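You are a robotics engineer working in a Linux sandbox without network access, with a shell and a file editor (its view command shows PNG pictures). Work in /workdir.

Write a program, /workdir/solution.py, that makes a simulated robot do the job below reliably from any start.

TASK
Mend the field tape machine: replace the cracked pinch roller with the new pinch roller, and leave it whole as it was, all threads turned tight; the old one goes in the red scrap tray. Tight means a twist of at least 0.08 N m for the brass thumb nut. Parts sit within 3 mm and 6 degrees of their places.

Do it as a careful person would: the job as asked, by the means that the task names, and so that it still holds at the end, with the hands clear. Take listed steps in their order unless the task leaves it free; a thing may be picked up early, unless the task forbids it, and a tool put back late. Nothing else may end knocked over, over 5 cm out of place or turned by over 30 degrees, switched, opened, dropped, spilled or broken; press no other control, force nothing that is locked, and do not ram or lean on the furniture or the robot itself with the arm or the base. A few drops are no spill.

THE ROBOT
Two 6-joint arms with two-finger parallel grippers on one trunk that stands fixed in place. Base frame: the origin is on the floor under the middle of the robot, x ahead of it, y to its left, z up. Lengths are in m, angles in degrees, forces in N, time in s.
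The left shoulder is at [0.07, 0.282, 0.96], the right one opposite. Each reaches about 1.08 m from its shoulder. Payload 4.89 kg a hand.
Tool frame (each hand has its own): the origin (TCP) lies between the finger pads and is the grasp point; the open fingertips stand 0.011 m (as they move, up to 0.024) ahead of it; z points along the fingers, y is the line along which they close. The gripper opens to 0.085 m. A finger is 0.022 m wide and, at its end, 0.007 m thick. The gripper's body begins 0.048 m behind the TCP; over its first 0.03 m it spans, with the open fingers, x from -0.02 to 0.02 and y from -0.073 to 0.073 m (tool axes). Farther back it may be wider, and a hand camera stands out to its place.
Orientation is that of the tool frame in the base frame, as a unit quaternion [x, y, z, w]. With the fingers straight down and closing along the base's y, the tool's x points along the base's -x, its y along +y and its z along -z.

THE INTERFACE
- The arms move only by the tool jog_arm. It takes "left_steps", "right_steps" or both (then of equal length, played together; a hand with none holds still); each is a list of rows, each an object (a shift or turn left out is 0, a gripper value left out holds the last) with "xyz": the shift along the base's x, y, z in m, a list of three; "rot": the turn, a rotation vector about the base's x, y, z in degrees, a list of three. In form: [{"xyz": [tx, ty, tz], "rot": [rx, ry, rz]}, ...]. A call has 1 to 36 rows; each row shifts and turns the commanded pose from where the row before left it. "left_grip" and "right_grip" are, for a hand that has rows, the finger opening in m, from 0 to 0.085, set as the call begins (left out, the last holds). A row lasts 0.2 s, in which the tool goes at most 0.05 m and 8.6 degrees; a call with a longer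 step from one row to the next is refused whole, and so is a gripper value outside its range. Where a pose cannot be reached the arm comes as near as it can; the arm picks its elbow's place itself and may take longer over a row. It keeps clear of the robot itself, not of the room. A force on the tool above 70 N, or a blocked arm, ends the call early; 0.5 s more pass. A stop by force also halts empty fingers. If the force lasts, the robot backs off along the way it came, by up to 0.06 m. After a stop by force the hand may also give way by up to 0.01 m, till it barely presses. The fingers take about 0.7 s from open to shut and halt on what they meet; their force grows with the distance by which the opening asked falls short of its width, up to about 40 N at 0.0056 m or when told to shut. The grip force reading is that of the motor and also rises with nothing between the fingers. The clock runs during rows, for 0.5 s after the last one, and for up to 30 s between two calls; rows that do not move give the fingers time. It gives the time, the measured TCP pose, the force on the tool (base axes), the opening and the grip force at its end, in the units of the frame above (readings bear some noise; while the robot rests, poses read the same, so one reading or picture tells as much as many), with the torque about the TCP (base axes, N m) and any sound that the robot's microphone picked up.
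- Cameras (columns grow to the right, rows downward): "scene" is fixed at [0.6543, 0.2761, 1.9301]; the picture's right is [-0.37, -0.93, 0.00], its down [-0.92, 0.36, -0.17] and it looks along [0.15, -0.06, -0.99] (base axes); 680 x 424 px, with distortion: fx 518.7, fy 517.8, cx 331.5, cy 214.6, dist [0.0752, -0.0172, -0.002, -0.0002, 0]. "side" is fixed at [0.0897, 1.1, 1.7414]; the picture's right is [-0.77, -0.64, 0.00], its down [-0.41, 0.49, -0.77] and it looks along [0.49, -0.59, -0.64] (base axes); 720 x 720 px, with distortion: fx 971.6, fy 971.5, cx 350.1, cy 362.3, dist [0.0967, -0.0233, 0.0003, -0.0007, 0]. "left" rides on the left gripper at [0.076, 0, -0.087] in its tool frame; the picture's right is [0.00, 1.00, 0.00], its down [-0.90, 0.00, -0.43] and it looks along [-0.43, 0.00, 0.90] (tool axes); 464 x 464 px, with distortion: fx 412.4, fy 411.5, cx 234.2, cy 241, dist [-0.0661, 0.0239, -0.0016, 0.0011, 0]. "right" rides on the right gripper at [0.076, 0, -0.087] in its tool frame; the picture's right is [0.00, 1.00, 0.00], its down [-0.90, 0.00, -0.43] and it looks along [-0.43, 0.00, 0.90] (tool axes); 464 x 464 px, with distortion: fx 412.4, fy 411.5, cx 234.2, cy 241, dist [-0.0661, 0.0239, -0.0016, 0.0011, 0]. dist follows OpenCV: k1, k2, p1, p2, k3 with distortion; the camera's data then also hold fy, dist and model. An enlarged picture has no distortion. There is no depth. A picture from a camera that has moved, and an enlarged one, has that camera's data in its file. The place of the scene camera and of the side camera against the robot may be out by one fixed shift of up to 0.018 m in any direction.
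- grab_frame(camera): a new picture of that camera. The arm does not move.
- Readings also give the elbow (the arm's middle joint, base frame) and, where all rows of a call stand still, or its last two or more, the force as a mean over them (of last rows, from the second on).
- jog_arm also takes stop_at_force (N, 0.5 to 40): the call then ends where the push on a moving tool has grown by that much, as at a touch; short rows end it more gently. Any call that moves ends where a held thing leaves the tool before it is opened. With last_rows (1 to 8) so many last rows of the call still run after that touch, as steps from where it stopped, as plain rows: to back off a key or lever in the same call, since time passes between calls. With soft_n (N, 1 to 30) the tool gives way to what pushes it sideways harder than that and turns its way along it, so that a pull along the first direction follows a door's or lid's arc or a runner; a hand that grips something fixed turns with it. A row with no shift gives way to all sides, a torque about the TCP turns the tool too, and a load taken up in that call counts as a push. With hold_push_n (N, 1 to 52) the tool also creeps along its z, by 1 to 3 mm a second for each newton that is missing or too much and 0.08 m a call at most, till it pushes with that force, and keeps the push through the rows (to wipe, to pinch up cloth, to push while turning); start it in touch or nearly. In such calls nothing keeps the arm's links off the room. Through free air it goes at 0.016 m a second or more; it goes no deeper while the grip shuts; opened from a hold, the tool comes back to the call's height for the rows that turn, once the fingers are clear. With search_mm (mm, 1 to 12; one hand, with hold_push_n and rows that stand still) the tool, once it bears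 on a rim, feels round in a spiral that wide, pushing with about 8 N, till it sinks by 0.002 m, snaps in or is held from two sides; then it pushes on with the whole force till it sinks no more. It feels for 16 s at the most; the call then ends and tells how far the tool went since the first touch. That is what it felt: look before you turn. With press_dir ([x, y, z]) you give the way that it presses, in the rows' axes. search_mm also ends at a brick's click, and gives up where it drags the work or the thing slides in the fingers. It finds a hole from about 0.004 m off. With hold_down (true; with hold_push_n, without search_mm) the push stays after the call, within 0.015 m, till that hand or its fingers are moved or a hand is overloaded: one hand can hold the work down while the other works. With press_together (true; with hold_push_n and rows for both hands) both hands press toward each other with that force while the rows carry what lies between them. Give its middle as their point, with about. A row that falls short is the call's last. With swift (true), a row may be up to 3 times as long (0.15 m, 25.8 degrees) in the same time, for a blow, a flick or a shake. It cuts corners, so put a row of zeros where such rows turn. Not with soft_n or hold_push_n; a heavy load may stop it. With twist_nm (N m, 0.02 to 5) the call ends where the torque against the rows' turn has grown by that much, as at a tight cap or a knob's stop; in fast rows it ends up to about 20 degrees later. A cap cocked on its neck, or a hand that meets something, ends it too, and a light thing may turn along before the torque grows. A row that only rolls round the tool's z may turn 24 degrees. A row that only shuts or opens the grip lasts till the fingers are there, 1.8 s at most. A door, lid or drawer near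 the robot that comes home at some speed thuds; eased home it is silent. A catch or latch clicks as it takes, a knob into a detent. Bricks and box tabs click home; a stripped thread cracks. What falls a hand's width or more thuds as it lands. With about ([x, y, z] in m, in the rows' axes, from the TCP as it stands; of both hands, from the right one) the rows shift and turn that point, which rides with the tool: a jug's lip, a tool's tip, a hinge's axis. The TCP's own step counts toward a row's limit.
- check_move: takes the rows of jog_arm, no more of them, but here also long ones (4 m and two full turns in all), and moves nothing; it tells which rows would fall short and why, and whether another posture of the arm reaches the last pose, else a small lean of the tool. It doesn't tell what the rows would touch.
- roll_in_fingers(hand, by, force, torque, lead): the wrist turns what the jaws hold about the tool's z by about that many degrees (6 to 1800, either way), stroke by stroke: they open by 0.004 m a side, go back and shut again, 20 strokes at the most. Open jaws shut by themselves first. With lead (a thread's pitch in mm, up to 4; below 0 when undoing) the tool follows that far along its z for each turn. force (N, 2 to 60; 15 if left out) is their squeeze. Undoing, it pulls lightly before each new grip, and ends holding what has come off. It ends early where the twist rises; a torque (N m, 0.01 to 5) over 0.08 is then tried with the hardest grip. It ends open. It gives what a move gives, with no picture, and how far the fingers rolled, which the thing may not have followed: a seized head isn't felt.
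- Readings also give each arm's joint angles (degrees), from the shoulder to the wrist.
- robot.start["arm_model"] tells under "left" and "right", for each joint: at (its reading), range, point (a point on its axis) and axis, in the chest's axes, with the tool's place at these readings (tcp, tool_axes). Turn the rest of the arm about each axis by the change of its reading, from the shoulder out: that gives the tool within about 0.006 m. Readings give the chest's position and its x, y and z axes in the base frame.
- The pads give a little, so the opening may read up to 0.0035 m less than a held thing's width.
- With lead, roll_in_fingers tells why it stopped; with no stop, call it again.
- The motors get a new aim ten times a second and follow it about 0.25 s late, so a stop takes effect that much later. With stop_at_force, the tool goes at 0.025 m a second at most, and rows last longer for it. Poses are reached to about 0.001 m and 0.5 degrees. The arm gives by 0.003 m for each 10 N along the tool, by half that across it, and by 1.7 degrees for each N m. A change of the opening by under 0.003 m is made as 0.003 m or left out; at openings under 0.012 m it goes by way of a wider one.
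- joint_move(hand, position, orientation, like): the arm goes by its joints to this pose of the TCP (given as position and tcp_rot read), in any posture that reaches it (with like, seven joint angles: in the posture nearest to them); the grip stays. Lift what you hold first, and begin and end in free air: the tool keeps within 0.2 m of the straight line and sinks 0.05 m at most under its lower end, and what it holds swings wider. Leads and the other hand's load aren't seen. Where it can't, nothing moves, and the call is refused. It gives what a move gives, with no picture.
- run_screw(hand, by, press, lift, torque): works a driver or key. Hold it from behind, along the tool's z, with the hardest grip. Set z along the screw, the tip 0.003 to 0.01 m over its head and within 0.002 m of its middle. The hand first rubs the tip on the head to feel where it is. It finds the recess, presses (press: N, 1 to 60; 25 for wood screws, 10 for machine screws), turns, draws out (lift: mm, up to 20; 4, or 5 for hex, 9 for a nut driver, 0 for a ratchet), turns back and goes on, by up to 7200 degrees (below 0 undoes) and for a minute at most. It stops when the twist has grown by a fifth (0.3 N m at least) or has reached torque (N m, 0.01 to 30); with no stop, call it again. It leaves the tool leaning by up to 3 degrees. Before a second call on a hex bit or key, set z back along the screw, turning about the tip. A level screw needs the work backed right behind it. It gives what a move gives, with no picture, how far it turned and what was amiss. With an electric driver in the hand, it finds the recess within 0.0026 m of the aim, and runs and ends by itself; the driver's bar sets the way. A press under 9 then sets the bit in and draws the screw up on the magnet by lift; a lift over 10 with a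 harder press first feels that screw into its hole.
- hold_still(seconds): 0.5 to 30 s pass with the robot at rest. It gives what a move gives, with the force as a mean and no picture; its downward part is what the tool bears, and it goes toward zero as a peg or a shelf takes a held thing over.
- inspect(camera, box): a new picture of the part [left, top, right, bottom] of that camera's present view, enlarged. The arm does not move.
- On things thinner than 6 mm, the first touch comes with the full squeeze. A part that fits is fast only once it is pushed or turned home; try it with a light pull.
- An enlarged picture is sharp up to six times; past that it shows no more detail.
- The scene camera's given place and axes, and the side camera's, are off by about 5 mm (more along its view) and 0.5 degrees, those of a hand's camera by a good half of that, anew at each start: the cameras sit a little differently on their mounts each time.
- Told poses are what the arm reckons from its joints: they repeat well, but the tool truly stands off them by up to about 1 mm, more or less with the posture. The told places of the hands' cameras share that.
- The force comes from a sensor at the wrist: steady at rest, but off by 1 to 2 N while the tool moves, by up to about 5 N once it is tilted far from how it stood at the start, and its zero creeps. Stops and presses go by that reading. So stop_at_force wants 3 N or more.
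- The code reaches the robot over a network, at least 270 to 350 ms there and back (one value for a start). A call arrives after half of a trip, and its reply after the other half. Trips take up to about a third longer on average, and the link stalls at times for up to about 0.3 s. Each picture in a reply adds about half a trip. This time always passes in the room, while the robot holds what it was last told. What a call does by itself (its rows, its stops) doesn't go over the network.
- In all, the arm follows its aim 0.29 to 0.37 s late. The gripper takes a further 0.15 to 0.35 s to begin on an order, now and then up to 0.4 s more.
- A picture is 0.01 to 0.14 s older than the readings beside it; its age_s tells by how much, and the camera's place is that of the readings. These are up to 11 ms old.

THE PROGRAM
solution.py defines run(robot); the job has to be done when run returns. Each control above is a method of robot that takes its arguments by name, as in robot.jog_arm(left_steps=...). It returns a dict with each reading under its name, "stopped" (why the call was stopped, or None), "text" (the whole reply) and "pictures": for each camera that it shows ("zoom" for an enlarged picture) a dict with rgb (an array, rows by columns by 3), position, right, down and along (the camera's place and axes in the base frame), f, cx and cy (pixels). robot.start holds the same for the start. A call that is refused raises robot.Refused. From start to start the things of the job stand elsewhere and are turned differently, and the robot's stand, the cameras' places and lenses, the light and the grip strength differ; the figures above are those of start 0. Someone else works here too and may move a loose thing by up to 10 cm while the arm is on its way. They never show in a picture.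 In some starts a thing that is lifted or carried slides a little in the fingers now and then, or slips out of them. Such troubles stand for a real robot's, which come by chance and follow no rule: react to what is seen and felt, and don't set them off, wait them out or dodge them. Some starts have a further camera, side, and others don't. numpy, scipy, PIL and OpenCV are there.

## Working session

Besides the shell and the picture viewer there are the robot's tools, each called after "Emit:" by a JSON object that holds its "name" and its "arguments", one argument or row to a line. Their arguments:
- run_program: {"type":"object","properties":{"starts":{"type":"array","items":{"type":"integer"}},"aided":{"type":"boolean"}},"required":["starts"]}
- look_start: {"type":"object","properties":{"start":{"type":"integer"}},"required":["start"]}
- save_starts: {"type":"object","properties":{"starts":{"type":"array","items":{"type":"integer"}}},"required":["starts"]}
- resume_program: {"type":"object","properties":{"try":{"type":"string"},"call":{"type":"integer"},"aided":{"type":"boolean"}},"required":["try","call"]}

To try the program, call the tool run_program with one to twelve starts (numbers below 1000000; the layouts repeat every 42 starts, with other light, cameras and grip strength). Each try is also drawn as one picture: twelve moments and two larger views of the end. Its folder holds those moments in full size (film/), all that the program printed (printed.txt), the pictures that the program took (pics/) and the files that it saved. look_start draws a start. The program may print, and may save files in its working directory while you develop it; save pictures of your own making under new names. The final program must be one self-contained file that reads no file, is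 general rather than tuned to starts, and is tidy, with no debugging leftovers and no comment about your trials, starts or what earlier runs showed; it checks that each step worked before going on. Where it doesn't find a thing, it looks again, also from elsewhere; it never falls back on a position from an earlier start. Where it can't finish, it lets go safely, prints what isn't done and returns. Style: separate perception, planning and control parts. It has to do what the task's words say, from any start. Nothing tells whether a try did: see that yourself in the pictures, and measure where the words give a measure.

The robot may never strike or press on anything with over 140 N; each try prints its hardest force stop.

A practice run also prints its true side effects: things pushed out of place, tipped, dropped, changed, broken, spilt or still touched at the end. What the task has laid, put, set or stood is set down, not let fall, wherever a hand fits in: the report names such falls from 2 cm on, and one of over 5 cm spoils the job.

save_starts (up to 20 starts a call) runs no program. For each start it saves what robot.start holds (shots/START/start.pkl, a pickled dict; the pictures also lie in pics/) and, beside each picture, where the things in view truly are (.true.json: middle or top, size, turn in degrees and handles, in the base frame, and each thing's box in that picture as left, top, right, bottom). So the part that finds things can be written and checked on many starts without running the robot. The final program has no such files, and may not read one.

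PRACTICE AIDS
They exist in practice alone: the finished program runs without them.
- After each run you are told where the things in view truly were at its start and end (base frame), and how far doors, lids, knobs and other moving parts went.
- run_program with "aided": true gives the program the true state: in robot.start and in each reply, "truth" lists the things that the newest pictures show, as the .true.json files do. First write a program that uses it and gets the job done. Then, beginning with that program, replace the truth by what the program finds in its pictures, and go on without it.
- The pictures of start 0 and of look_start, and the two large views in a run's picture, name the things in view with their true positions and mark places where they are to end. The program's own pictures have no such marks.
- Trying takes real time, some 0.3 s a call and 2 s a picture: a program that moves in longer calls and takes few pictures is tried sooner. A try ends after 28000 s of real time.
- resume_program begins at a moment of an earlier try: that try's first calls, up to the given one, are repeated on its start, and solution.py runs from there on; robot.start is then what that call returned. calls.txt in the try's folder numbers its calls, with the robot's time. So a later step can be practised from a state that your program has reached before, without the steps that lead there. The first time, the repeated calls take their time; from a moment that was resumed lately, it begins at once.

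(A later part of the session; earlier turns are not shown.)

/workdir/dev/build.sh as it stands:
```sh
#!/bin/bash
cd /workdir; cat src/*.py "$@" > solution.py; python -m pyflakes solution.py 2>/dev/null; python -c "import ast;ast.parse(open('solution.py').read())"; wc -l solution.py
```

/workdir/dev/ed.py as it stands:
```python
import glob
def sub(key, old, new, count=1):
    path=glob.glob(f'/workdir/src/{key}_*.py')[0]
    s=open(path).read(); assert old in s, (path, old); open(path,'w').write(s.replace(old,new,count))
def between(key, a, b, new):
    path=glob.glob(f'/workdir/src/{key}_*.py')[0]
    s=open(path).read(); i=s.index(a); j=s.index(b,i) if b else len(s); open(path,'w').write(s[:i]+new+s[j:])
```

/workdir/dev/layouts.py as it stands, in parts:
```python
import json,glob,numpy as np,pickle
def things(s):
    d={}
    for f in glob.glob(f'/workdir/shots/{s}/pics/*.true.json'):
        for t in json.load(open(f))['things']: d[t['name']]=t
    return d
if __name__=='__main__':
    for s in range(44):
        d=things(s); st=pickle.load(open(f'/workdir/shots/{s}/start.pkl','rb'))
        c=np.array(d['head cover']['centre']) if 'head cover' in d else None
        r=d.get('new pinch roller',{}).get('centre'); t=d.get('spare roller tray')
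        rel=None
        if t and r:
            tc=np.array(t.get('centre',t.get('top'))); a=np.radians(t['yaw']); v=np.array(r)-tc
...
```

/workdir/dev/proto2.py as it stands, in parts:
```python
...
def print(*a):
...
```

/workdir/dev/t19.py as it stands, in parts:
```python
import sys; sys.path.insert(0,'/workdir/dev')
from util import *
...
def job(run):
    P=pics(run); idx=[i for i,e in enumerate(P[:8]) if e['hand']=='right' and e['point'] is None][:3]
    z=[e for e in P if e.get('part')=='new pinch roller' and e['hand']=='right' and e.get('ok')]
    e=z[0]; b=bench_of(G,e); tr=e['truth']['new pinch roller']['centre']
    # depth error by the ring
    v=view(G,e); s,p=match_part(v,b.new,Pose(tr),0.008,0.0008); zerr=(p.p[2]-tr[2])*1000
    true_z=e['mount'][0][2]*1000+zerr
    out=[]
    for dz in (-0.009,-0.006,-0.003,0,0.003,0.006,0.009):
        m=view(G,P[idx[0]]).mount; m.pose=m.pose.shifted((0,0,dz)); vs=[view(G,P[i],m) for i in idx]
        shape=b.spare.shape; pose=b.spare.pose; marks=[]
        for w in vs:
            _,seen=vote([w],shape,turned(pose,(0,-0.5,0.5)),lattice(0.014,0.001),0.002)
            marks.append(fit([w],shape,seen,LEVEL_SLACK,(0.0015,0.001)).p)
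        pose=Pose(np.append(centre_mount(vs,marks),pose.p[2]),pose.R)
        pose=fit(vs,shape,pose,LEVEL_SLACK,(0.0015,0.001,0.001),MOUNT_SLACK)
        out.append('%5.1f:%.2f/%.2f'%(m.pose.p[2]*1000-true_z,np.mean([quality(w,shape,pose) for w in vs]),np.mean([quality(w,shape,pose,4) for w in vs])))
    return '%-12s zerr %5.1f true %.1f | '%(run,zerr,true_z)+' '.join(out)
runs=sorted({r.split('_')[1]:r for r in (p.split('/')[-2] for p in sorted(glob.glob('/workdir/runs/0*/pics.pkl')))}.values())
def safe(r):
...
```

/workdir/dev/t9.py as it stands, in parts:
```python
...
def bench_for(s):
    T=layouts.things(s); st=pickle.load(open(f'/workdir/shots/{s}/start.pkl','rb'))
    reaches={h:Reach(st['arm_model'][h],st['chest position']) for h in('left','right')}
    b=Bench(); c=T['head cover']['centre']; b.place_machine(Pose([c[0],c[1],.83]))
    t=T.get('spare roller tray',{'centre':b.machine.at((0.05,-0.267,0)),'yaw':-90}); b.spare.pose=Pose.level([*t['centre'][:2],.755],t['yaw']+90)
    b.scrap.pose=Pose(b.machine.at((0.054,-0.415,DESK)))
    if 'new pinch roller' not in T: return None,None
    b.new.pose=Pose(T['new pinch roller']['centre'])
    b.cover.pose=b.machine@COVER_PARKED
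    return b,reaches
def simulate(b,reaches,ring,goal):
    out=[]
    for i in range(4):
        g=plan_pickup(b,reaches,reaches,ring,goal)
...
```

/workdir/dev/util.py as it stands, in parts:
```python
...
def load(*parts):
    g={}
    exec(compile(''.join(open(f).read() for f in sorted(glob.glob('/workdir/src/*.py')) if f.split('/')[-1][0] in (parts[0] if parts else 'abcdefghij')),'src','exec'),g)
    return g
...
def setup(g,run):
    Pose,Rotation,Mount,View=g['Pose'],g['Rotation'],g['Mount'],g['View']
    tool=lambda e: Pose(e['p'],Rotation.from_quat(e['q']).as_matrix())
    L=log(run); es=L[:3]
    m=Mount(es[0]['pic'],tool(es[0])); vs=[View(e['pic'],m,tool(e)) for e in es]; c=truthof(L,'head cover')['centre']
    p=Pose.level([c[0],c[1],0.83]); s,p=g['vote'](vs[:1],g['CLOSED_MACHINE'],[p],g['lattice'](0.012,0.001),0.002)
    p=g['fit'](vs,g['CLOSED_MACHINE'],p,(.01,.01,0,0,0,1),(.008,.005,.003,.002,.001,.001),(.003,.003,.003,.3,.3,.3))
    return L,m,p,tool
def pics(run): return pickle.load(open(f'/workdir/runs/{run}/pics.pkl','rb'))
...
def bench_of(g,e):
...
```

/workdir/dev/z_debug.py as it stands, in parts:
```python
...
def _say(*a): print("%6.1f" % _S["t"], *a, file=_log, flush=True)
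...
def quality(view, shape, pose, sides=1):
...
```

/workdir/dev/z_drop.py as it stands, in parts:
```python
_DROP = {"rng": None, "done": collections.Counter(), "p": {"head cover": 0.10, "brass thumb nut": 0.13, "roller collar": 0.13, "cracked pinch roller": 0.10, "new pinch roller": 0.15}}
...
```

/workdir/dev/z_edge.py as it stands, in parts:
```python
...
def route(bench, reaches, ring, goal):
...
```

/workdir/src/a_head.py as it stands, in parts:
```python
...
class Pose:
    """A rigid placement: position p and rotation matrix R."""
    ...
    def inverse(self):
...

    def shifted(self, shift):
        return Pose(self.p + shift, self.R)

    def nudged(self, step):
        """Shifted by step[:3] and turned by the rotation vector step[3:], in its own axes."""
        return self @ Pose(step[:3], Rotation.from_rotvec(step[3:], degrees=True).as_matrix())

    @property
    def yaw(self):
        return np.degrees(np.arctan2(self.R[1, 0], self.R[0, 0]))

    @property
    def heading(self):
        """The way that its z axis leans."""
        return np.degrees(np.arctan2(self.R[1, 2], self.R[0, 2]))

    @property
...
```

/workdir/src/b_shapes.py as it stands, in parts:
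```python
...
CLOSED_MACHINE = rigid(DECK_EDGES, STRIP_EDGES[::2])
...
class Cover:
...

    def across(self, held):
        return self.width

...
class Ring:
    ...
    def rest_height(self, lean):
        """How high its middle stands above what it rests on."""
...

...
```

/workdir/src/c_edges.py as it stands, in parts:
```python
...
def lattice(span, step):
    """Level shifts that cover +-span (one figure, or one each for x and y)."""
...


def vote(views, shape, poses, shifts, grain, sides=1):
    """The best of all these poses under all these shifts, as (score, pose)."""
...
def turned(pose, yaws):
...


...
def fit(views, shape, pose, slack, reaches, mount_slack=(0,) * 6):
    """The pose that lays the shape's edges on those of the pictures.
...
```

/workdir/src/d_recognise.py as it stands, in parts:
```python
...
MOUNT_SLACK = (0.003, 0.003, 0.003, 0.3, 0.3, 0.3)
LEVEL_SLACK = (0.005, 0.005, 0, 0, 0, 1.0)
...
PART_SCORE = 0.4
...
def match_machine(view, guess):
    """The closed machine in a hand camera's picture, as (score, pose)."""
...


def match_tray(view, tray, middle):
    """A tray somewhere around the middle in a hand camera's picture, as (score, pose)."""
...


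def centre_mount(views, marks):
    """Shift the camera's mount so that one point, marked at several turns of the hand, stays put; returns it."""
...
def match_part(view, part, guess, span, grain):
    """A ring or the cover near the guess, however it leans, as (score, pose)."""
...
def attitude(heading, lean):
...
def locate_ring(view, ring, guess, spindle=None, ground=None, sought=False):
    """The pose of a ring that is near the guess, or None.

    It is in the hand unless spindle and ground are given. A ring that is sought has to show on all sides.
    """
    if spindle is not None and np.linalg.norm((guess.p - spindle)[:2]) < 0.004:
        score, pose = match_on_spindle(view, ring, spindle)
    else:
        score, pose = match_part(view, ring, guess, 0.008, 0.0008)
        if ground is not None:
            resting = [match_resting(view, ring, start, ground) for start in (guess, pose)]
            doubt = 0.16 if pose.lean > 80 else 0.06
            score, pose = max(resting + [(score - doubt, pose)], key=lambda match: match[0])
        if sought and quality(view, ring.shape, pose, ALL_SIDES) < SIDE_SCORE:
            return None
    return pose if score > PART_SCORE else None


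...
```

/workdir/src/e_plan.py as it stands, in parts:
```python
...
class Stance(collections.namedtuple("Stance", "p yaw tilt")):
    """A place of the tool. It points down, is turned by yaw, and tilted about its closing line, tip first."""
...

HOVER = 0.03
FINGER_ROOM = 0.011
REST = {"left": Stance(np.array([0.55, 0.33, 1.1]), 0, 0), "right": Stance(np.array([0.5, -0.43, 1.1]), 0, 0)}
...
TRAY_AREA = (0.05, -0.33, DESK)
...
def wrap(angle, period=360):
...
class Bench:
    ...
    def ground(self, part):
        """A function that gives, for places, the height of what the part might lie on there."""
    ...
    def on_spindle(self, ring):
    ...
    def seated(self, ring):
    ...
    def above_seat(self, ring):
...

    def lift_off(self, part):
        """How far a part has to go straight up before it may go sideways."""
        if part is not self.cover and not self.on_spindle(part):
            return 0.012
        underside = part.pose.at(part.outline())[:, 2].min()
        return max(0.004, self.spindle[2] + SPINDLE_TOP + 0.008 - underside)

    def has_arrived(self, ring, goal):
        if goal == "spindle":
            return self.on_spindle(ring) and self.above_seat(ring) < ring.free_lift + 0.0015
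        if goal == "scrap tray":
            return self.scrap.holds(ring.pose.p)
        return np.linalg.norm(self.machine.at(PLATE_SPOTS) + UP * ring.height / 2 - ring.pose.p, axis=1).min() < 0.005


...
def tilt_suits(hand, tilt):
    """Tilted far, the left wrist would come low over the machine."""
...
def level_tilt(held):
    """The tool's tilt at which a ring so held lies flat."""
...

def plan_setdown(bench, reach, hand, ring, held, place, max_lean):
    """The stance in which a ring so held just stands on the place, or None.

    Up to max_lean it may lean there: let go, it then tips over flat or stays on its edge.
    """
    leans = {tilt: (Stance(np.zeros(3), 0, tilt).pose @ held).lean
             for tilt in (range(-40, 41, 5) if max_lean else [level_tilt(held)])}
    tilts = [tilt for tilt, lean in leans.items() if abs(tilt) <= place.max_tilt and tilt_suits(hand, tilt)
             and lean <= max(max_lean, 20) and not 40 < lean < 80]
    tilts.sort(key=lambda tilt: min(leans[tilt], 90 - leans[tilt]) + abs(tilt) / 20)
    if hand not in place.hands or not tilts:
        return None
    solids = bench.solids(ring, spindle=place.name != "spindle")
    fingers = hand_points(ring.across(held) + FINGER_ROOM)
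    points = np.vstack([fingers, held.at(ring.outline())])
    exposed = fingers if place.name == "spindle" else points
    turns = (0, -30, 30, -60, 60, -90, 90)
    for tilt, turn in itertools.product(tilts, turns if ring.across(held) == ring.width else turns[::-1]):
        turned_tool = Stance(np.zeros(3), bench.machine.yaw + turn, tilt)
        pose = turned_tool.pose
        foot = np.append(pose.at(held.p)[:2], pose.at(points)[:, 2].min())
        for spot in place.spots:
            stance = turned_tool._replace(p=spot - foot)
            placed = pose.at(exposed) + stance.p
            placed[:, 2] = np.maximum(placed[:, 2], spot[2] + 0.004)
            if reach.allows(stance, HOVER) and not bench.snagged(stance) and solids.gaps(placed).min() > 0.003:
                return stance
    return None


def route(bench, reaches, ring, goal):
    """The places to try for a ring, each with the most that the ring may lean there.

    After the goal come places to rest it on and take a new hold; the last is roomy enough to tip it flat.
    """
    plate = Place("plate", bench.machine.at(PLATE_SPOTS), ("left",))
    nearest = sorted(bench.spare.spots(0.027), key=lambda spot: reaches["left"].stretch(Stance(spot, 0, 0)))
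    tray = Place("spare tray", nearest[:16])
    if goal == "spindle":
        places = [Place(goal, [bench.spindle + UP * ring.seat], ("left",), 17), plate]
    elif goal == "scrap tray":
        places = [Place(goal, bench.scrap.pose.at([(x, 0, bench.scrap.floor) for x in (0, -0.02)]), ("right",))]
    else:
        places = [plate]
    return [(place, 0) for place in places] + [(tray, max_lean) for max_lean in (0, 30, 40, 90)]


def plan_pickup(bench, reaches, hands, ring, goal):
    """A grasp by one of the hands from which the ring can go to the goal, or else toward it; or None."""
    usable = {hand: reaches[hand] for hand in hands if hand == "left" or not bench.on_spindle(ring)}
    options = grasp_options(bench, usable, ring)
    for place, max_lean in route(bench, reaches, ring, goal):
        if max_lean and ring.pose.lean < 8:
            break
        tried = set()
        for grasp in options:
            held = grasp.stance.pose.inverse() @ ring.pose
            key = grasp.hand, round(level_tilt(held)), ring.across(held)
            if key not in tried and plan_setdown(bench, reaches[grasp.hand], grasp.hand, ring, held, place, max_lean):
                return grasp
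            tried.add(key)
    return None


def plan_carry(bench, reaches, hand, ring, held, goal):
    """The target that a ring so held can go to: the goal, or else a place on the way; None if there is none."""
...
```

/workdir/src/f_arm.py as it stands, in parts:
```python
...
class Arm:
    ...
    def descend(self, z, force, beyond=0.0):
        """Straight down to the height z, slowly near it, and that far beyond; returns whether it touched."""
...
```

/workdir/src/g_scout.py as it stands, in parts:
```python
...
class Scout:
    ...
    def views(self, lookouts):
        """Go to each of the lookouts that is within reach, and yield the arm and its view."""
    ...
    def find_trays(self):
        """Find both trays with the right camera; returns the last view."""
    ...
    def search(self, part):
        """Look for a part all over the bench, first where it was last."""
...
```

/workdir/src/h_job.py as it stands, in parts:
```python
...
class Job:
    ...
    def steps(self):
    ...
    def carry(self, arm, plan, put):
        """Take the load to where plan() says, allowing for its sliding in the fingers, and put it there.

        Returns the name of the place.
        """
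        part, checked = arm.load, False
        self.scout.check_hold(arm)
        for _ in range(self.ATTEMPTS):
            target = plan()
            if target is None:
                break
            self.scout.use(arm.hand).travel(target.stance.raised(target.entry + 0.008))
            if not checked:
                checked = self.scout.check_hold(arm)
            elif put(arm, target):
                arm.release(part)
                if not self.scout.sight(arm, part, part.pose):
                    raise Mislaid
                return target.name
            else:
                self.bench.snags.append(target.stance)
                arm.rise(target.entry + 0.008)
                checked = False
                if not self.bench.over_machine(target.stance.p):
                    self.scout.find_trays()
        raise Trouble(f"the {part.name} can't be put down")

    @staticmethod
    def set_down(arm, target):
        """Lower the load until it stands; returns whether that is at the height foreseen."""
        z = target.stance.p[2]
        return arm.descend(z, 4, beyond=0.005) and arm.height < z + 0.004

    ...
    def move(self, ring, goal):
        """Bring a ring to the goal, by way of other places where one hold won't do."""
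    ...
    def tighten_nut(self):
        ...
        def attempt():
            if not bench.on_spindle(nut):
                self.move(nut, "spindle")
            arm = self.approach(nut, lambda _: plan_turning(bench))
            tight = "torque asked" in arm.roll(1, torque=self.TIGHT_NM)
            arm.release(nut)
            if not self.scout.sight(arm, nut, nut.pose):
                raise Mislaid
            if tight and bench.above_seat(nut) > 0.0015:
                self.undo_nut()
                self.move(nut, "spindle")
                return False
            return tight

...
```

View /workdir/pics/t.png

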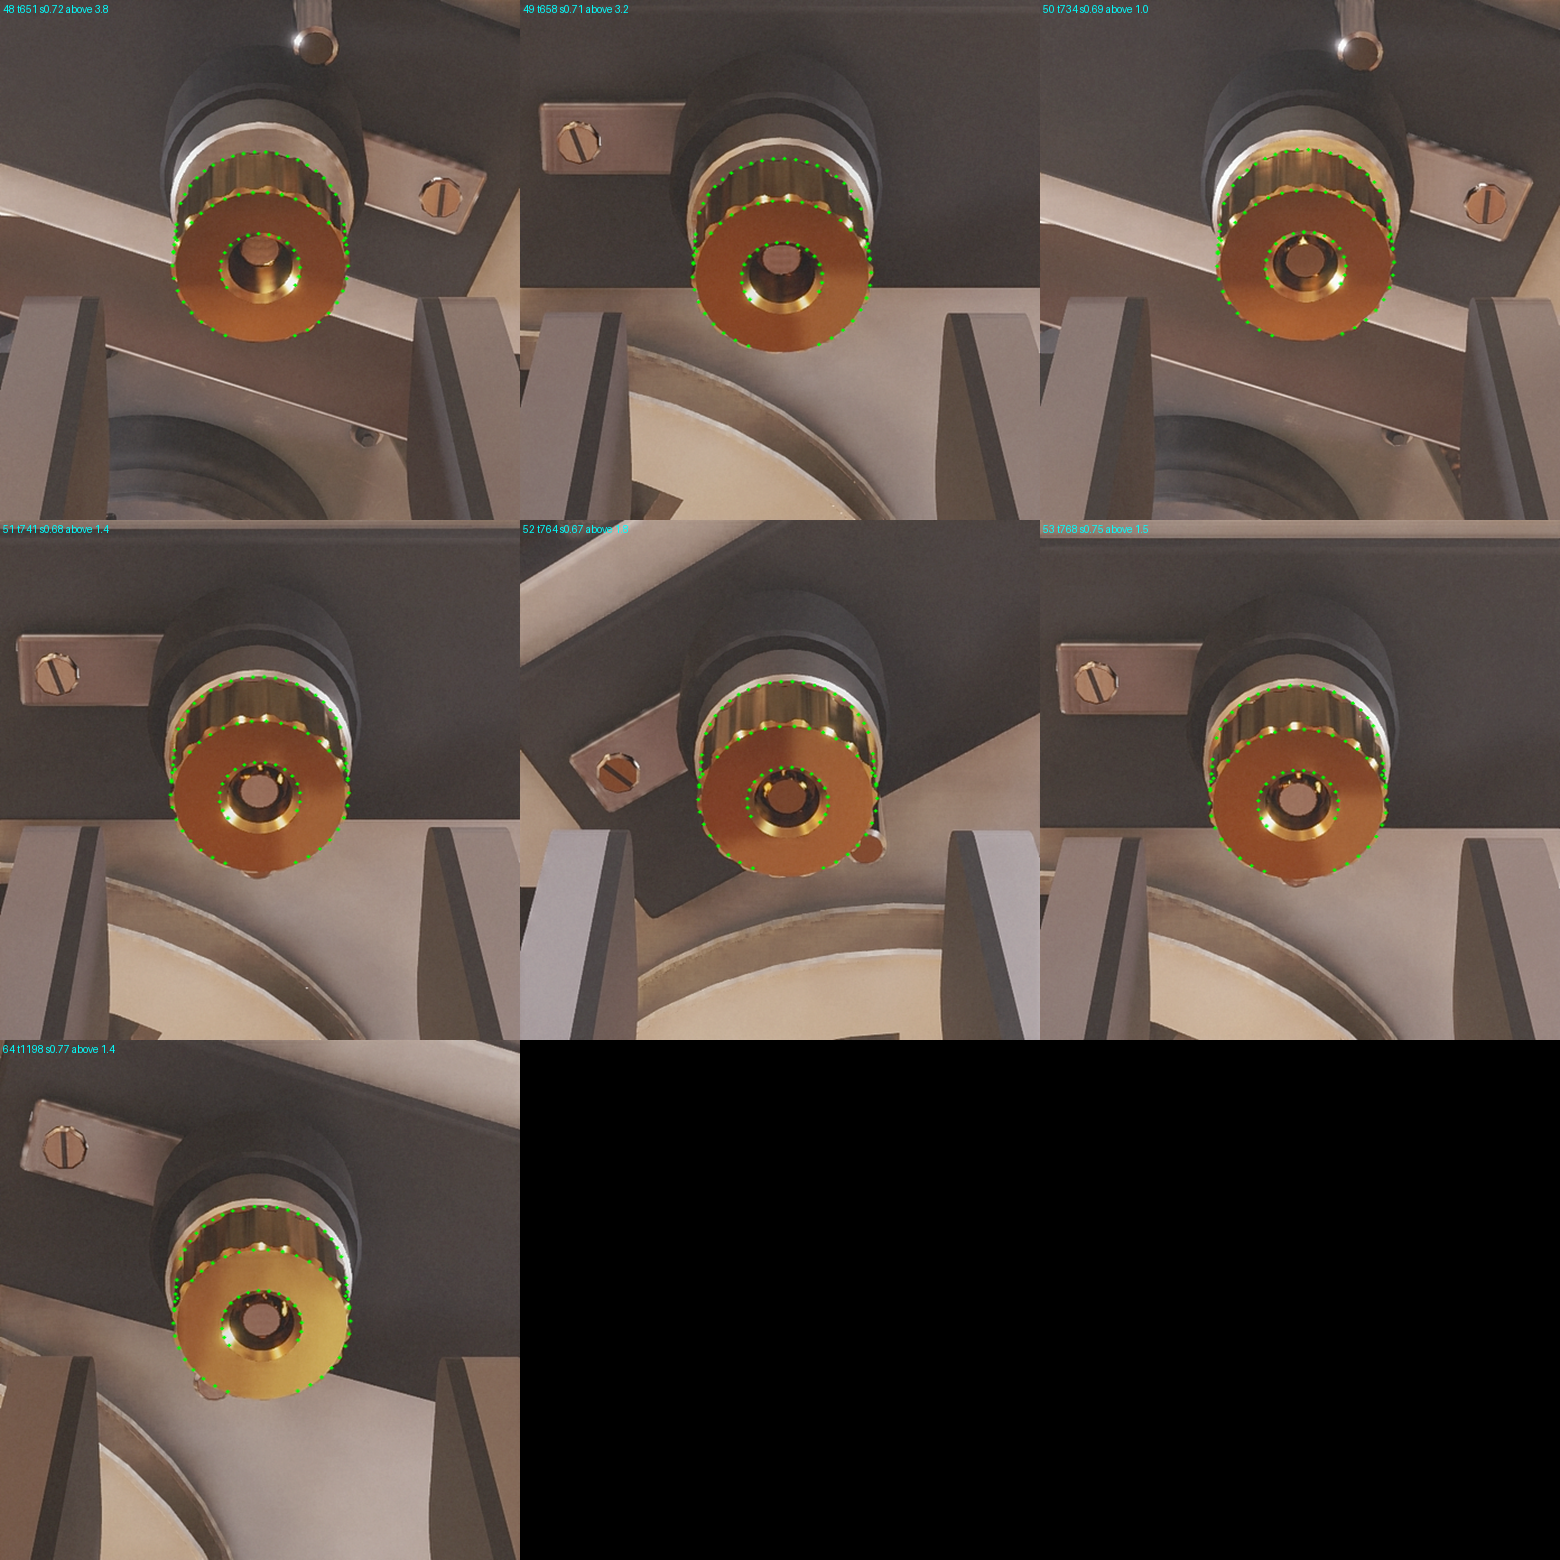

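```bash
cd /workdir; cp -r src dev/src_021; cat > /tmp/e.py <<'EOF'
import sys; sys.path.insert(0,'/workdir/dev')
from ed import *
between('d','def centre_mount','def warmth','''def centre_mount(views, marks):
    """Shift the camera's mount so that one point, marked at several turns of the hand, stays put; returns it."""
    spin = [np.hstack([np.eye(2), -view.carrier.R[:2, :2]]) for view in views]
    solution = np.linalg.lstsq(np.vstack(spin), (np.array(marks) - marks[0])[:, :2].ravel(), rcond=None)[0]
    views[0].mount.pose = views[0].mount.pose.shifted(np.append(solution[2:], 0))
    return marks[0][:2] + solution[:2]


def calibrate(views, shape, guess):
    """Correct the camera's mount from pictures of one thing, of known height, at several turns of the hand.

    Edges that run side by side can be taken for each other, so the best of several heights of the camera is kept.
    Returns the score and the thing's pose.
    """
    mount, given, outcomes = views[0].mount, views[0].mount.pose, []
    for offset in np.linspace(-0.012, 0.012, 9):
        mount.pose, marks = given.shifted((0, 0, offset)), []
        for view in views:
            _, seen = vote([view], shape, turned(guess, (0, -0.7, 0.7)), lattice(0.016, 0.001), 0.002)
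            marks.append(fit([view], shape, seen, LEVEL_SLACK, (0.0015, 0.001)))
        pose = Pose(np.append(centre_mount(views, [mark.p for mark in marks]), guess.p[2]), marks[0].R)
        pose = fit(views, shape, pose, LEVEL_SLACK, (0.0015, 0.001, 0.001, 0.001), MOUNT_SLACK)
        outcomes.append((np.mean([quality(view, shape, pose) for view in views]), pose, mount.pose))
    score, pose, mount.pose = max(outcomes, key=lambda outcome: outcome[0])
    return score, pose


''')
EOF
python /tmp/e.py
cat > dev/t20.py <<'EOF'
import sys,time; sys.path.insert(0,'/workdir/dev')
from util import *
from multiprocessing import Pool
import os
G=load('abcdefgh'); globals().update({k:v for k,v in G.items() if not k.startswith('__') and k!='view'})
def job(run):
    P=pics(run); out='%-12s'%run
    li=[i for i,e in enumerate(P[:8]) if e['hand']=='left'][:3]; ri=[i for i,e in enumerate(P[:8]) if e['hand']=='right'][:3]
    b=bench_of(G,P[ri[0]]); tr=P[li[0]]['truth']['head cover']['centre']
    m=view(G,P[li[0]]).mount; vs=[view(G,P[i],m) for i in li]
    s,p=match_machine(vs[0],Pose(*P[li[0]]['machine'])); t=time.time()
    s,p=calibrate(vs,CLOSED_MACHINE,Pose((*p.p[:2],b.machine.p[2]),p.R))
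    old=[e for e in P[ri[0]:] if e['hand']=='left'][0]['mount'][0]
    out+=' L %.2f err %s yaw %.1f dmount %s %.1fs'%(s,np.round((p.p-tr)[:2]*1000,1),p.yaw,np.round((m.pose.p-old)*1000,1),time.time()-t)
    m=view(G,P[ri[0]]).mount; vs=[view(G,P[i],m) for i in ri]
    s,p=match_tray(vs[0],b.spare,b.machine@Pose(TRAY_AREA)); t=time.time()
    s,p=calibrate(vs,b.spare.shape,p)
    e=[e for e in P if e.get('part')=='new pinch roller' and e['hand']=='right' and e.get('ok')][0]; tr=e['truth']['new pinch roller']['centre']
    _,q=match_part(view(G,e,m),b.new,Pose(tr),0.008,0.0008)
    return out+' | R %.2f ring err %s %.1fs'%(s,np.round((q.p-tr)*1000,1),time.time()-t)
runs=sorted({r.split('_')[1]:r for r in (p.split('/')[-2] for p in sorted(glob.glob('/workdir/runs/0*/pics.pkl')))}.values())
def safe(r):
    try: return job(r)
    except Exception as x: return r+' '+repr(x)
with Pool(os.cpu_count()) as pool:
    for l in pool.imap(safe,runs): print(l,flush=True)
EOF
time python dev/t20.py
```

```text
016_start0   L 0.65 err [0.1 0.4] yaw 0.1 dmount [ 0.1 -0.   0.1] 4.2s | R 0.87 ring err [ 0.2  0.7 -0.6] 3.6s
016_start21  L 0.61 err [ 0.2 -0. ] yaw 0.1 dmount [-0.1  0.1 -0.2] 5.1s | R 0.87 ring err [ 0.8  0.5 -0.9] 3.7s
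017_start14 IndexError('list index out of range')
017_start61 IndexError('list index out of range')
017_start64 IndexError('list index out of range')
017_start69 IndexError('list index out of range')
017_start76 IndexError('list index out of range')
018_start13  L 0.59 err [-0.1  0.3] yaw -0.1 dmount [-0.  -0.  -0.1] 4.3s | R 0.84 ring err [ 0.4 -0.6  0.1] 4.4s
018_start15  L 0.64 err [0.1 0.2] yaw 0.0 dmount [ 0.2 -0.   0.1] 3.0s | R 0.89 ring err [ 1.3 -0.2 -1.2] 3.2s
018_start16  L 0.57 err [-0.  0.] yaw 0.2 dmount [ 0.1 -0.   0. ] 4.7s | R 0.84 ring err [ 0.4  0.6 -0.8] 3.6s
018_start17  L 0.60 err [0.3 0.1] yaw -0.0 dmount [ 0.  -0.1  0.1] 5.1s | R 0.81 ring err [ 0.5 -0.2  0.7] 5.1s
018_start18  L 0.63 err [ 0.1 -0.3] yaw -0.1 dmount [-0.   0.1  0.2] 4.5s | R 0.86 ring err [ 0.5 -0.2 -0.3] 4.1s
018_start19  L 0.64 err [0.5 0.3] yaw 0.2 dmount [ 0.1 -0.   0. ] 3.5s | R 0.84 ring err [-0.1 -0.   0.6] 3.9s
018_start25 IndexError('list index out of range')
018_start3   L 0.64 err [0.5 0.2] yaw 0.2 dmount [-0.1 -0.1 -0. ] 4.5s | R 0.85 ring err [ 1.3  0.3 -0.4] 4.2s
019_start20  L 0.59 err [0.2 0.4] yaw 0.0 dmount [ 0.  -0.1 -0.4] 3.5s | R 0.85 ring err [ 0.5 -0.2  0. ] 4.1s
019_start27  L 0.63 err [-0.   0.2] yaw -0.1 dmount [ 0.1 -0.  -0.2] 4.7s | R 0.83 ring err [-0.6  0.8 -0.6] 4.0s
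020_start22  L 0.61 err [0.1 0.4] yaw 0.1 dmount [-0.   0.1  0.1] 4.8s | R 0.85 ring err [-0.1 -0.7  0.2] 3.9s
020_start23  L 0.62 err [-0.1 -0.8] yaw -0.3 dmount [-0.  -0.1 -0. ] 4.9s | R 0.88 ring err [ 1.   0.  -0.1] 4.0s
020_start24  L 0.56 err [0.5 0.1] yaw -0.1 dmount [-0.1  0.   0.1] 4.5s | R 0.88 ring err [ 1.1 -0.3  0.2] 2.6s
020_start26  L 0.59 err [ 0.2 -0.2] yaw -0.2 dmount [0.  0.1 0.1] 4.3s | R 0.89 ring err [-0.   0.6 -0.1] 4.2s
022_start86  L 0.56 err [0.2 0.1] yaw 0.1 dmount [ 0. -0. -0.] 4.9s | R 0.86 ring err [ 0.   0.3 -0.2] 4.0s
022_start88  L 0.62 err [-0.3 -0.9] yaw -0.1 dmount [-0.  -0.1 -0. ] 3.9s | R 0.83 ring err [-0.1  0.5  0.6] 3.8s
022_start93  L 0.62 err [0.2 0.2] yaw -0.2 dmount [-0.1  0.  -0.1] 5.0s | R 0.81 ring err [ 0.2  0.5 -1.1] 4.0s
022_start94  L 0.60 err [0.3 0.5] yaw 0.2 dmount [-0. -0. -0.] 4.0s | R 0.82 ring err [ 1.3 -0.3  0.5] 2.0s
real	2m53.488s
user	5m14.608s
sys	0m3.102s
```

```bash
cd /workdir; cat > /tmp/e.py <<'EOF'
import sys; sys.path.insert(0,'/workdir/dev')
from ed import *
sub('a','''    @property
    def yaw(self):''','''    def flipped(self):
        return self.nudged((0, 0, 0, 180, 0, 0))

    @property
    def yaw(self):''')
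sub('b','''    def across(self, held):
        """Its size between''','''    def off_upright(self, pose):
        """How far it is from a way up in which it may be fitted; the nut has only one."""
        return 180 - pose.lean if self.free_lift and pose.R[2, 2] < 0 else pose.lean

    def across(self, held):
        """Its size between''')
sub('d','''            return None
    return pose if score > PART_SCORE else None


def apparent_gap''','''            return None
    if score < PART_SCORE:
        return None
    return pose if pose.R[:, 2] @ guess.R[:, 2] > 0 else pose.flipped()


def apparent_gap''')
sub('d','''    """The pose of a ring that is near the guess, or None.
''','''    """The pose of a ring that is near the guess, and the same way up, or None.
''')
between('e','def plan_setdown','    if hand not in place.hands','''def plan_setdown(bench, reach, hand, ring, held, place, leans):
    """The stance in which a ring so held just stands on the place, leaning within these limits; or None."""
    lean = {tilt: ring.off_upright(Stance(np.zeros(3), 0, tilt).pose @ held)
            for tilt in ([level_tilt(held)] if leans in (FLAT, UPSIDE_DOWN) else range(-40, 41, 5))}
    tilts = [tilt for tilt in lean
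             if abs(tilt) <= place.max_tilt and tilt_suits(hand, tilt) and leans[0] <= lean[tilt] <= leans[1]]
    tilts.sort(key=lambda tilt: abs(wrap(lean[tilt], 90)) + abs(tilt) / 20)
''')
sub('e','''HOVER = 0.03
''','''# Limits to the lean of a ring that is set down. Let go, a slanting one tips over flat.
FLAT, SLANTING, STEEP, ON_EDGE, UPSIDE_DOWN = (0, 20), (0, 30), (0, 40), (77, 103), (160, 180)

HOVER = 0.03
''')
sub('e','''    """The places to try for a ring, each with the most that the ring may lean there.

    After the goal come places to rest it on and take a new hold; the last is roomy enough to tip it flat.''','''    """The places to try for a ring, each with limits to its lean there.

    After the goal come places to rest it on and take a new hold; the last is roomy enough to turn it over.''')
sub('e','''    return [(place, 0) for place in places] + [(tray, max_lean) for max_lean in (0, 30, 40, 90)]''',
'''    return ([(place, FLAT) for place in places]
            + [(tray, leans) for leans in (FLAT, SLANTING, STEEP, ON_EDGE, UPSIDE_DOWN)])''')
sub('e','''    for place, max_lean in route(bench, reaches, ring, goal):
        if max_lean and ring.pose.lean < 8:
            break''','''    for place, leans in route(bench, reaches, ring, goal):
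        if leans != FLAT and ring.off_upright(ring.pose) < 8:
            break''')
sub('e','''            key = grasp.hand, round(level_tilt(held)), ring.across(held)
            if key not in tried and plan_setdown(bench, reaches[grasp.hand], grasp.hand, ring, held, place, max_lean):''',
'''            key = grasp.hand, *np.round(held.R[:, 2], 2)
            if key not in tried and plan_setdown(bench, reaches[grasp.hand], grasp.hand, ring, held, place, leans):''')
sub('e','''    for place, max_lean in route(bench, reaches, ring, goal):
        stance = plan_setdown(bench, reaches[hand], hand, ring, held, place, max_lean)''','''    for place, leans in route(bench, reaches, ring, goal):
        stance = plan_setdown(bench, reaches[hand], hand, ring, held, place, leans)''')
sub('e','''    def lift_off(self, part):''','''    def nut_is_down(self):
        """Whether the nut is nearer to its seat than to the start of its thread."""
        return self.above_seat(self.nut) < self.nut.free_lift / 2

    def lift_off(self, part):''')
sub('e','''            return self.on_spindle(ring) and self.above_seat(ring) < ring.free_lift + 0.0015''',
'''            return (self.on_spindle(ring) and ring.off_upright(ring.pose) < 90
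                    and self.above_seat(ring) < ring.free_lift + 0.0025)''')
sub('h','arm.descend(z, 4, beyond=0.005) and','arm.descend(z, 4, beyond=0.012) and')
sub('h','''                self.scout.find_trays()
            return reached''','''                self.scout.find_trays()
            elif ring is bench.nut and bench.on_spindle(ring) and bench.nut_is_down():
                print("The thumb nut slid past its thread, so it is upside down; turning it over.")
                ring.pose = ring.pose.flipped()
            return reached''')
sub('h','if tight and bench.above_seat(nut) > 0.0015:','if tight and not bench.nut_is_down():')
EOF
python /tmp/e.py; grep -n "max_lean" src/*.py; cat dev/t9.py; grep -h "sight.* l \(new\|roller collar\|brass\)" runs/0{18,19,20,22}*/log.txt | grep -v held | grep "guess \[-[234]\.[0-9], -3[56]" | python -c "
import sys,re,numpy as np,collections
d=collections.defaultdict(list)
for l in sys.stdin:
    m=re.search(r'err \[(.*?)\]',l)
    if m: d[l.split()[4]].append(eval(m.group(1)))
for k,v in d.items(): v=np.array(v); print(k,len(v),np.percentile(v[:,2],[0,2,50,98,100]))
"
```

```text
# planner over all layouts
sys_path=__import__('sys').path.insert(0,'/workdir/dev')
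from util import *
import layouts,time
G=load("abcdefgh"); globals().update(G)
np.set_printoptions(suppress=True,linewidth=200)
def bench_for(s):
    T=layouts.things(s); st=pickle.load(open(f'/workdir/shots/{s}/start.pkl','rb'))
    reaches={h:Reach(st['arm_model'][h],st['chest position']) for h in('left','right')}
    b=Bench(); c=T['head cover']['centre']; b.place_machine(Pose([c[0],c[1],.83]))
    t=T.get('spare roller tray',{'centre':b.machine.at((0.05,-0.267,0)),'yaw':-90}); b.spare.pose=Pose.level([*t['centre'][:2],.755],t['yaw']+90)
    b.scrap.pose=Pose(b.machine.at((0.054,-0.415,DESK)))
    if 'new pinch roller' not in T: return None,None
    b.new.pose=Pose(T['new pinch roller']['centre'])
    b.cover.pose=b.machine@COVER_PARKED
    return b,reaches
def simulate(b,reaches,ring,goal):
    out=[]
    for i in range(4):
        g=plan_pickup(b,reaches,reaches,ring,goal)
        if g is None: return out+['NO GRASP']
        held=g.stance.pose.inverse()@ring.pose
        t=plan_carry(b,reaches,g.hand,ring,held,goal)
        ring.pose=Pose((t.stance.pose@held).p); 
        out.append('%s%d/%d%s>%s%d/%d'%(g.hand[0],g.stance.yaw,g.stance.tilt,'' if g.opening>ring.width+.01 else 'n',t.name[:3],t.stance.yaw,round(t.stance.tilt)))
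        if t.name==goal: return out
    return out+['LOOP']
if __name__=='__main__':
  for s in range(42):
    b,reaches=bench_for(s)
    if b is None: print(s,'no truth'); continue
    t0=time.time()
    o=[simulate(b,reaches,r,g) for r,g in((b.nut,'plate'),(b.collar,'plate'),(b.old,'scrap tray'),(b.new,'spindle'),(b.collar,'spindle'),(b.nut,'spindle'))]
    look=[plan_lookout(reaches[h],b.machine.at(p),y) for h,p,y in MACHINE_LOOKOUTS+TRAY_LOOKOUTS]
    print(s,b.machine.p[:2],' | '.join(' '.join(x) for x in o).replace('l0/0>pla0/0','.').replace('l0/0>spi0/0','.'),[None if l is None else l.tilt for l in look],round(time.time()-t0,1))
brass 142 [-1.9 -1.7  0.   1.7 23. ]
roller 35 [-1.5   -1.296 -0.4    0.732  0.8  ]
new 10 [-0.7   -0.682  0.     0.8    0.8  ]
```

```bash
cd /workdir; cat > dev/t21.py <<'EOF'
import sys; sys.path.insert(0,'/workdir/dev')
from t9 import *
from multiprocessing import Pool
def sim(b,reaches,ring,goal):
    out=[]
    for i in range(8):
        g=plan_pickup(b,reaches,reaches,ring,goal)
        if g is None: return out+['NO GRASP']
        held=g.stance.pose.inverse()@ring.pose
        t=plan_carry(b,reaches,g.hand,ring,held,goal)
        p=t.stance.pose@held; off=ring.off_upright(p); lean=90*round(off/90)
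        h=p.heading; z=b.ground(ring)(p.p[None])[0]+ring.rest_height(90 if lean==90 else 0)
        ring.pose=Pose((*p.p[:2],z if t.name!='spindle' else p.p[2]),attitude(h,lean))
        out.append('%s%d/%d>%s%d/%d=%d'%(g.hand[0],g.stance.yaw,g.stance.tilt,t.name[:3],t.stance.yaw,round(t.stance.tilt),off))
        if t.name==goal: return out
    return out+['LOOP']
def one(s):
    b,reaches=bench_for(s)
    if b is None: return '%d no truth'%s
    t0=time.time()
    o=[simulate(b,reaches,r,g) for r,g in((b.nut,'plate'),(b.collar,'plate'),(b.old,'scrap tray'),(b.new,'spindle'),(b.collar,'spindle'),(b.nut,'spindle'))]
    bad=[x for x in o if x[-1] in('NO GRASP','LOOP')]; t1=time.time()
    b.nut.pose=b.seated(b.nut).flipped()
    return '%d %s %d %.1f | %s %.1f'%(s,bad,sum(map(len,o)),t1-t0,' '.join(sim(b,reaches,b.nut,'spindle')),time.time()-t1)
with Pool(2) as p:
    for l in p.imap(one,range(42)): print(l,flush=True)
EOF
time python dev/t21.py
```

```text
0 [] 7 2.6 | l0/0>spa0/0=180 r30/40>spa-60/-40=99 r-60/20>spa-60/-40=29 l0/0>spi0/0=0 2.0
1 [] 7 2.2 | l0/0>spa0/0=180 r30/40>spa-30/-40=99 r-30/10>spa-30/-40=39 l0/0>spi0/0=0 1.4
2 [] 8 2.3 | l0/0>spa0/0=180 r30/40>spa-60/-40=99 r-60/20>spa-60/-40=29 l0/0>spi0/0=0 1.3
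3 [] 7 2.0 | l0/0>spa0/0=180 r30/40>spa-60/-40=99 r-60/20>spa-60/-40=29 l0/0>spi0/0=0 1.3
4 [] 7 2.2 | l0/0>spa0/0=180 r0/40>spa0/-40=99 r0/20>spa0/-40=29 l0/0>spi0/0=0 1.4
5 [] 7 2.0 | l0/0>spa0/0=180 r30/40>spa-60/-40=99 r-60/20>spa-60/-40=29 l0/0>spi0/0=0 1.4
6 [] 7 2.4 | l0/0>spa0/0=180 r30/40>spa-30/-40=99 r-30/10>spa-30/-40=39 l0/0>spi0/0=0 1.3
7 [] 7 2.5 | l0/0>spa0/0=180 r30/40>spa-30/-40=99 r-30/10>spa-30/-40=39 l0/0>spi0/0=0 1.4
8 [] 7 3.3 | l0/0>spa0/0=180 r30/40>spa-60/-40=99 r-60/20>spa-60/-40=29 l0/0>spi0/0=0 1.4
9 [] 7 2.4 | l0/0>spa0/0=180 r0/40>spa-60/-40=99 r-60/10>spa-60/-40=39 l0/0>spi0/0=0 1.3
10 [] 7 2.0 | l0/0>spa0/0=180 r30/40>spa-60/-40=99 r-60/20>spa-60/-40=29 l0/0>spi0/0=0 1.4
11 [] 7 2.3 | l0/0>spa0/0=180 r30/40>spa-30/-40=99 r-30/20>spa-30/-40=29 l0/0>spi0/0=0 1.6
12 [] 8 2.6 | l0/0>spa0/0=180 r30/40>spa-60/-40=99 r-60/20>spa-60/-40=29 l0/0>spi0/0=0 1.4
13 [] 8 2.7 | l0/5>spa0/5=180 r30/40>spa-60/-40=99 r-60/20>spa-60/-40=29 l0/5>spi0/5=0 1.3
14 [] 8 2.9 | l0/0>spa0/0=180 r30/40>spa-90/-40=99 l90/-30>spa0/30=29 l0/0>spi0/0=0 1.2
15 [] 7 2.3 | l0/0>spa0/0=180 r30/40>spa-30/-40=99 r-30/20>spa-30/-40=29 l0/0>spi0/0=0 1.4
16 [] 7 2.5 | l0/0>spa0/0=180 r30/40>spa-30/-40=99 r-30/10>spa-30/-40=39 l0/0>spi0/0=0 1.4
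17 [] 7 2.0 | l0/0>spa0/0=180 r30/40>spa-30/-40=99 r-30/20>spa-30/-40=29 l0/0>spi0/0=0 1.3
18 [] 7 2.3 | l0/0>spa0/0=180 r30/40>spa-60/-40=99 r-60/20>spa-60/-40=29 l0/0>spi0/0=0 1.4
19 [] 8 2.4 | l0/0>spa0/0=180 r30/40>spa-90/-40=99 l90/-30>spa0/30=29 l0/0>spi0/0=0 1.3
20 [] 7 2.0 | l0/0>spa0/0=180 r0/40>spa0/-40=99 r0/20>spa0/-40=29 l0/0>spi0/0=0 1.8
21 [] 8 2.3 | l0/15>spa0/15=180 r30/40>spa-60/-40=99 r-60/20>spa-60/-40=29 l0/15>spi0/15=0 1.2
22 [] 8 2.3 | l0/5>spa0/5=180 r30/40>spa-60/-40=99 r-60/20>spa-60/-40=29 l0/5>spi0/5=0 1.3
23 [] 7 2.1 | l0/0>spa0/0=180 r30/40>spa-60/-40=99 r-60/20>spa-60/-40=29 l0/0>spi0/0=0 1.4
24 [] 7 2.3 | l0/0>spa0/0=180 r30/40>spa-30/-40=99 r-30/10>spa-30/-40=39 l0/0>spi0/0=0 1.5
25 [] 7 2.5 | l0/0>spa0/0=180 r30/40>spa-60/-40=99 r-60/20>spa-60/-40=29 l0/0>spi0/0=0 1.3
26 [] 7 2.5 | l0/0>spa0/0=180 r30/40>spa-60/-40=99 r-60/20>spa-60/-40=29 l0/0>spi0/0=0 1.5
27 [] 7 2.2 | l0/0>spa0/0=180 r30/40>spa0/-40=99 r0/20>spa0/-40=29 l0/0>spi0/0=0 1.4
28 [] 7 2.7 | l0/0>spa0/0=180 r30/40>spa-60/-40=99 r-60/20>spa-60/-40=29 l0/0>spi0/0=0 1.3
29 [] 8 2.5 | l0/0>spa0/0=180 r0/40>spa-60/-40=99 r-60/20>spa-60/-40=29 l0/0>spi0/0=0 1.3
30 [] 8 2.3 | l0/0>spa0/0=180 r30/40>spa-60/-40=99 r-60/20>spa-60/-40=29 l0/0>spi0/0=0 1.5
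31 [] 7 2.3 | l0/0>spa0/0=180 r30/40>spa-30/-40=99 r-30/10>spa-30/-40=39 l0/0>spi0/0=0 1.3
32 [] 7 2.4 | l0/0>spa0/0=180 r0/40>spa-30/-40=99 r-30/20>spa-30/-40=29 l0/0>spi0/0=0 1.6
33 [] 8 2.6 | l0/0>spa0/0=180 r30/40>spa-60/-40=99 r-60/20>spa-60/-40=29 l0/0>spi0/0=0 1.5
34 [] 8 2.2 | l0/0>spa0/0=180 r30/40>spa-60/-40=99 r-60/20>spa-60/-40=29 l0/0>spi0/0=0 1.2
35 [] 8 2.2 | l0/0>spa0/0=180 r30/40>spa-60/-40=99 r-60/20>spa-60/-40=29 l0/0>spi0/0=0 1.2
36 [] 8 2.5 | l0/0>spa0/0=180 r30/40>spa-30/-40=99 r-30/10>spa0/-40=39 l0/5>spi0/5=0 1.3
37 [] 7 2.1 | l0/0>spa0/0=180 r30/40>spa-60/-40=99 r-60/20>spa-60/-40=29 l0/0>spi0/0=0 1.3
38 [] 7 2.1 | l0/0>spa0/0=180 r30/40>spa-60/-40=99 r-60/20>spa-60/-40=29 l0/0>spi0/0=0 1.3
39 [] 7 2.0 | l0/0>spa0/0=180 r30/40>spa-60/-40=99 r-60/20>spa-60/-40=29 l0/0>spi0/0=0 1.5
40 [] 7 2.6 | l0/0>spa0/0=180 r30/40>spa-60/-40=99 r-60/20>spa-60/-40=29 l0/0>spi0/0=0 1.5
41 [] 7 2.3 | l0/0>spa0/0=180 r30/40>spa-60/-40=99 r-60/20>spa-60/-40=29 l0/0>spi0/0=0 1.5
real	1m19.889s
user	2m24.755s
sys	0m0.424s
```

```bash
cd /workdir; sed -i 's/(0, 20), (0, 30), (0, 40), (77, 103)/(0, 20), (0, 32), (0, 42), (77, 103)/' src/e_plan.py
cat > dev/z_flip.py <<'EOF'
_DROP["p"] = collections.defaultdict(float)
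def _flip(job):
    b = job.bench; b.nut.pose = b.nut.pose.flipped(); job.move(b.nut, "plate"); _say("DROP flipped")
def _arm_drop(p):
    _DROP["p"]["head cover"] = p; _DROP["done"]["head cover"] = 0
def _pick_steps(job, steps):
    first = int(1e4 * abs(job.robot.start["right_position"][0])) % 2
    return (steps[:2] + [("arm", lambda: _arm_drop(0.3 * first))] + steps[2:10] + [("flip", lambda: _flip(job))] + steps[10:12]
            + [("arm", lambda: _arm_drop(0.3))] + steps[12:])
EOF
dev/build.sh dev/z_debug.py dev/z_drop.py dev/z_flip.py
```

```text
1695 solution.py
```

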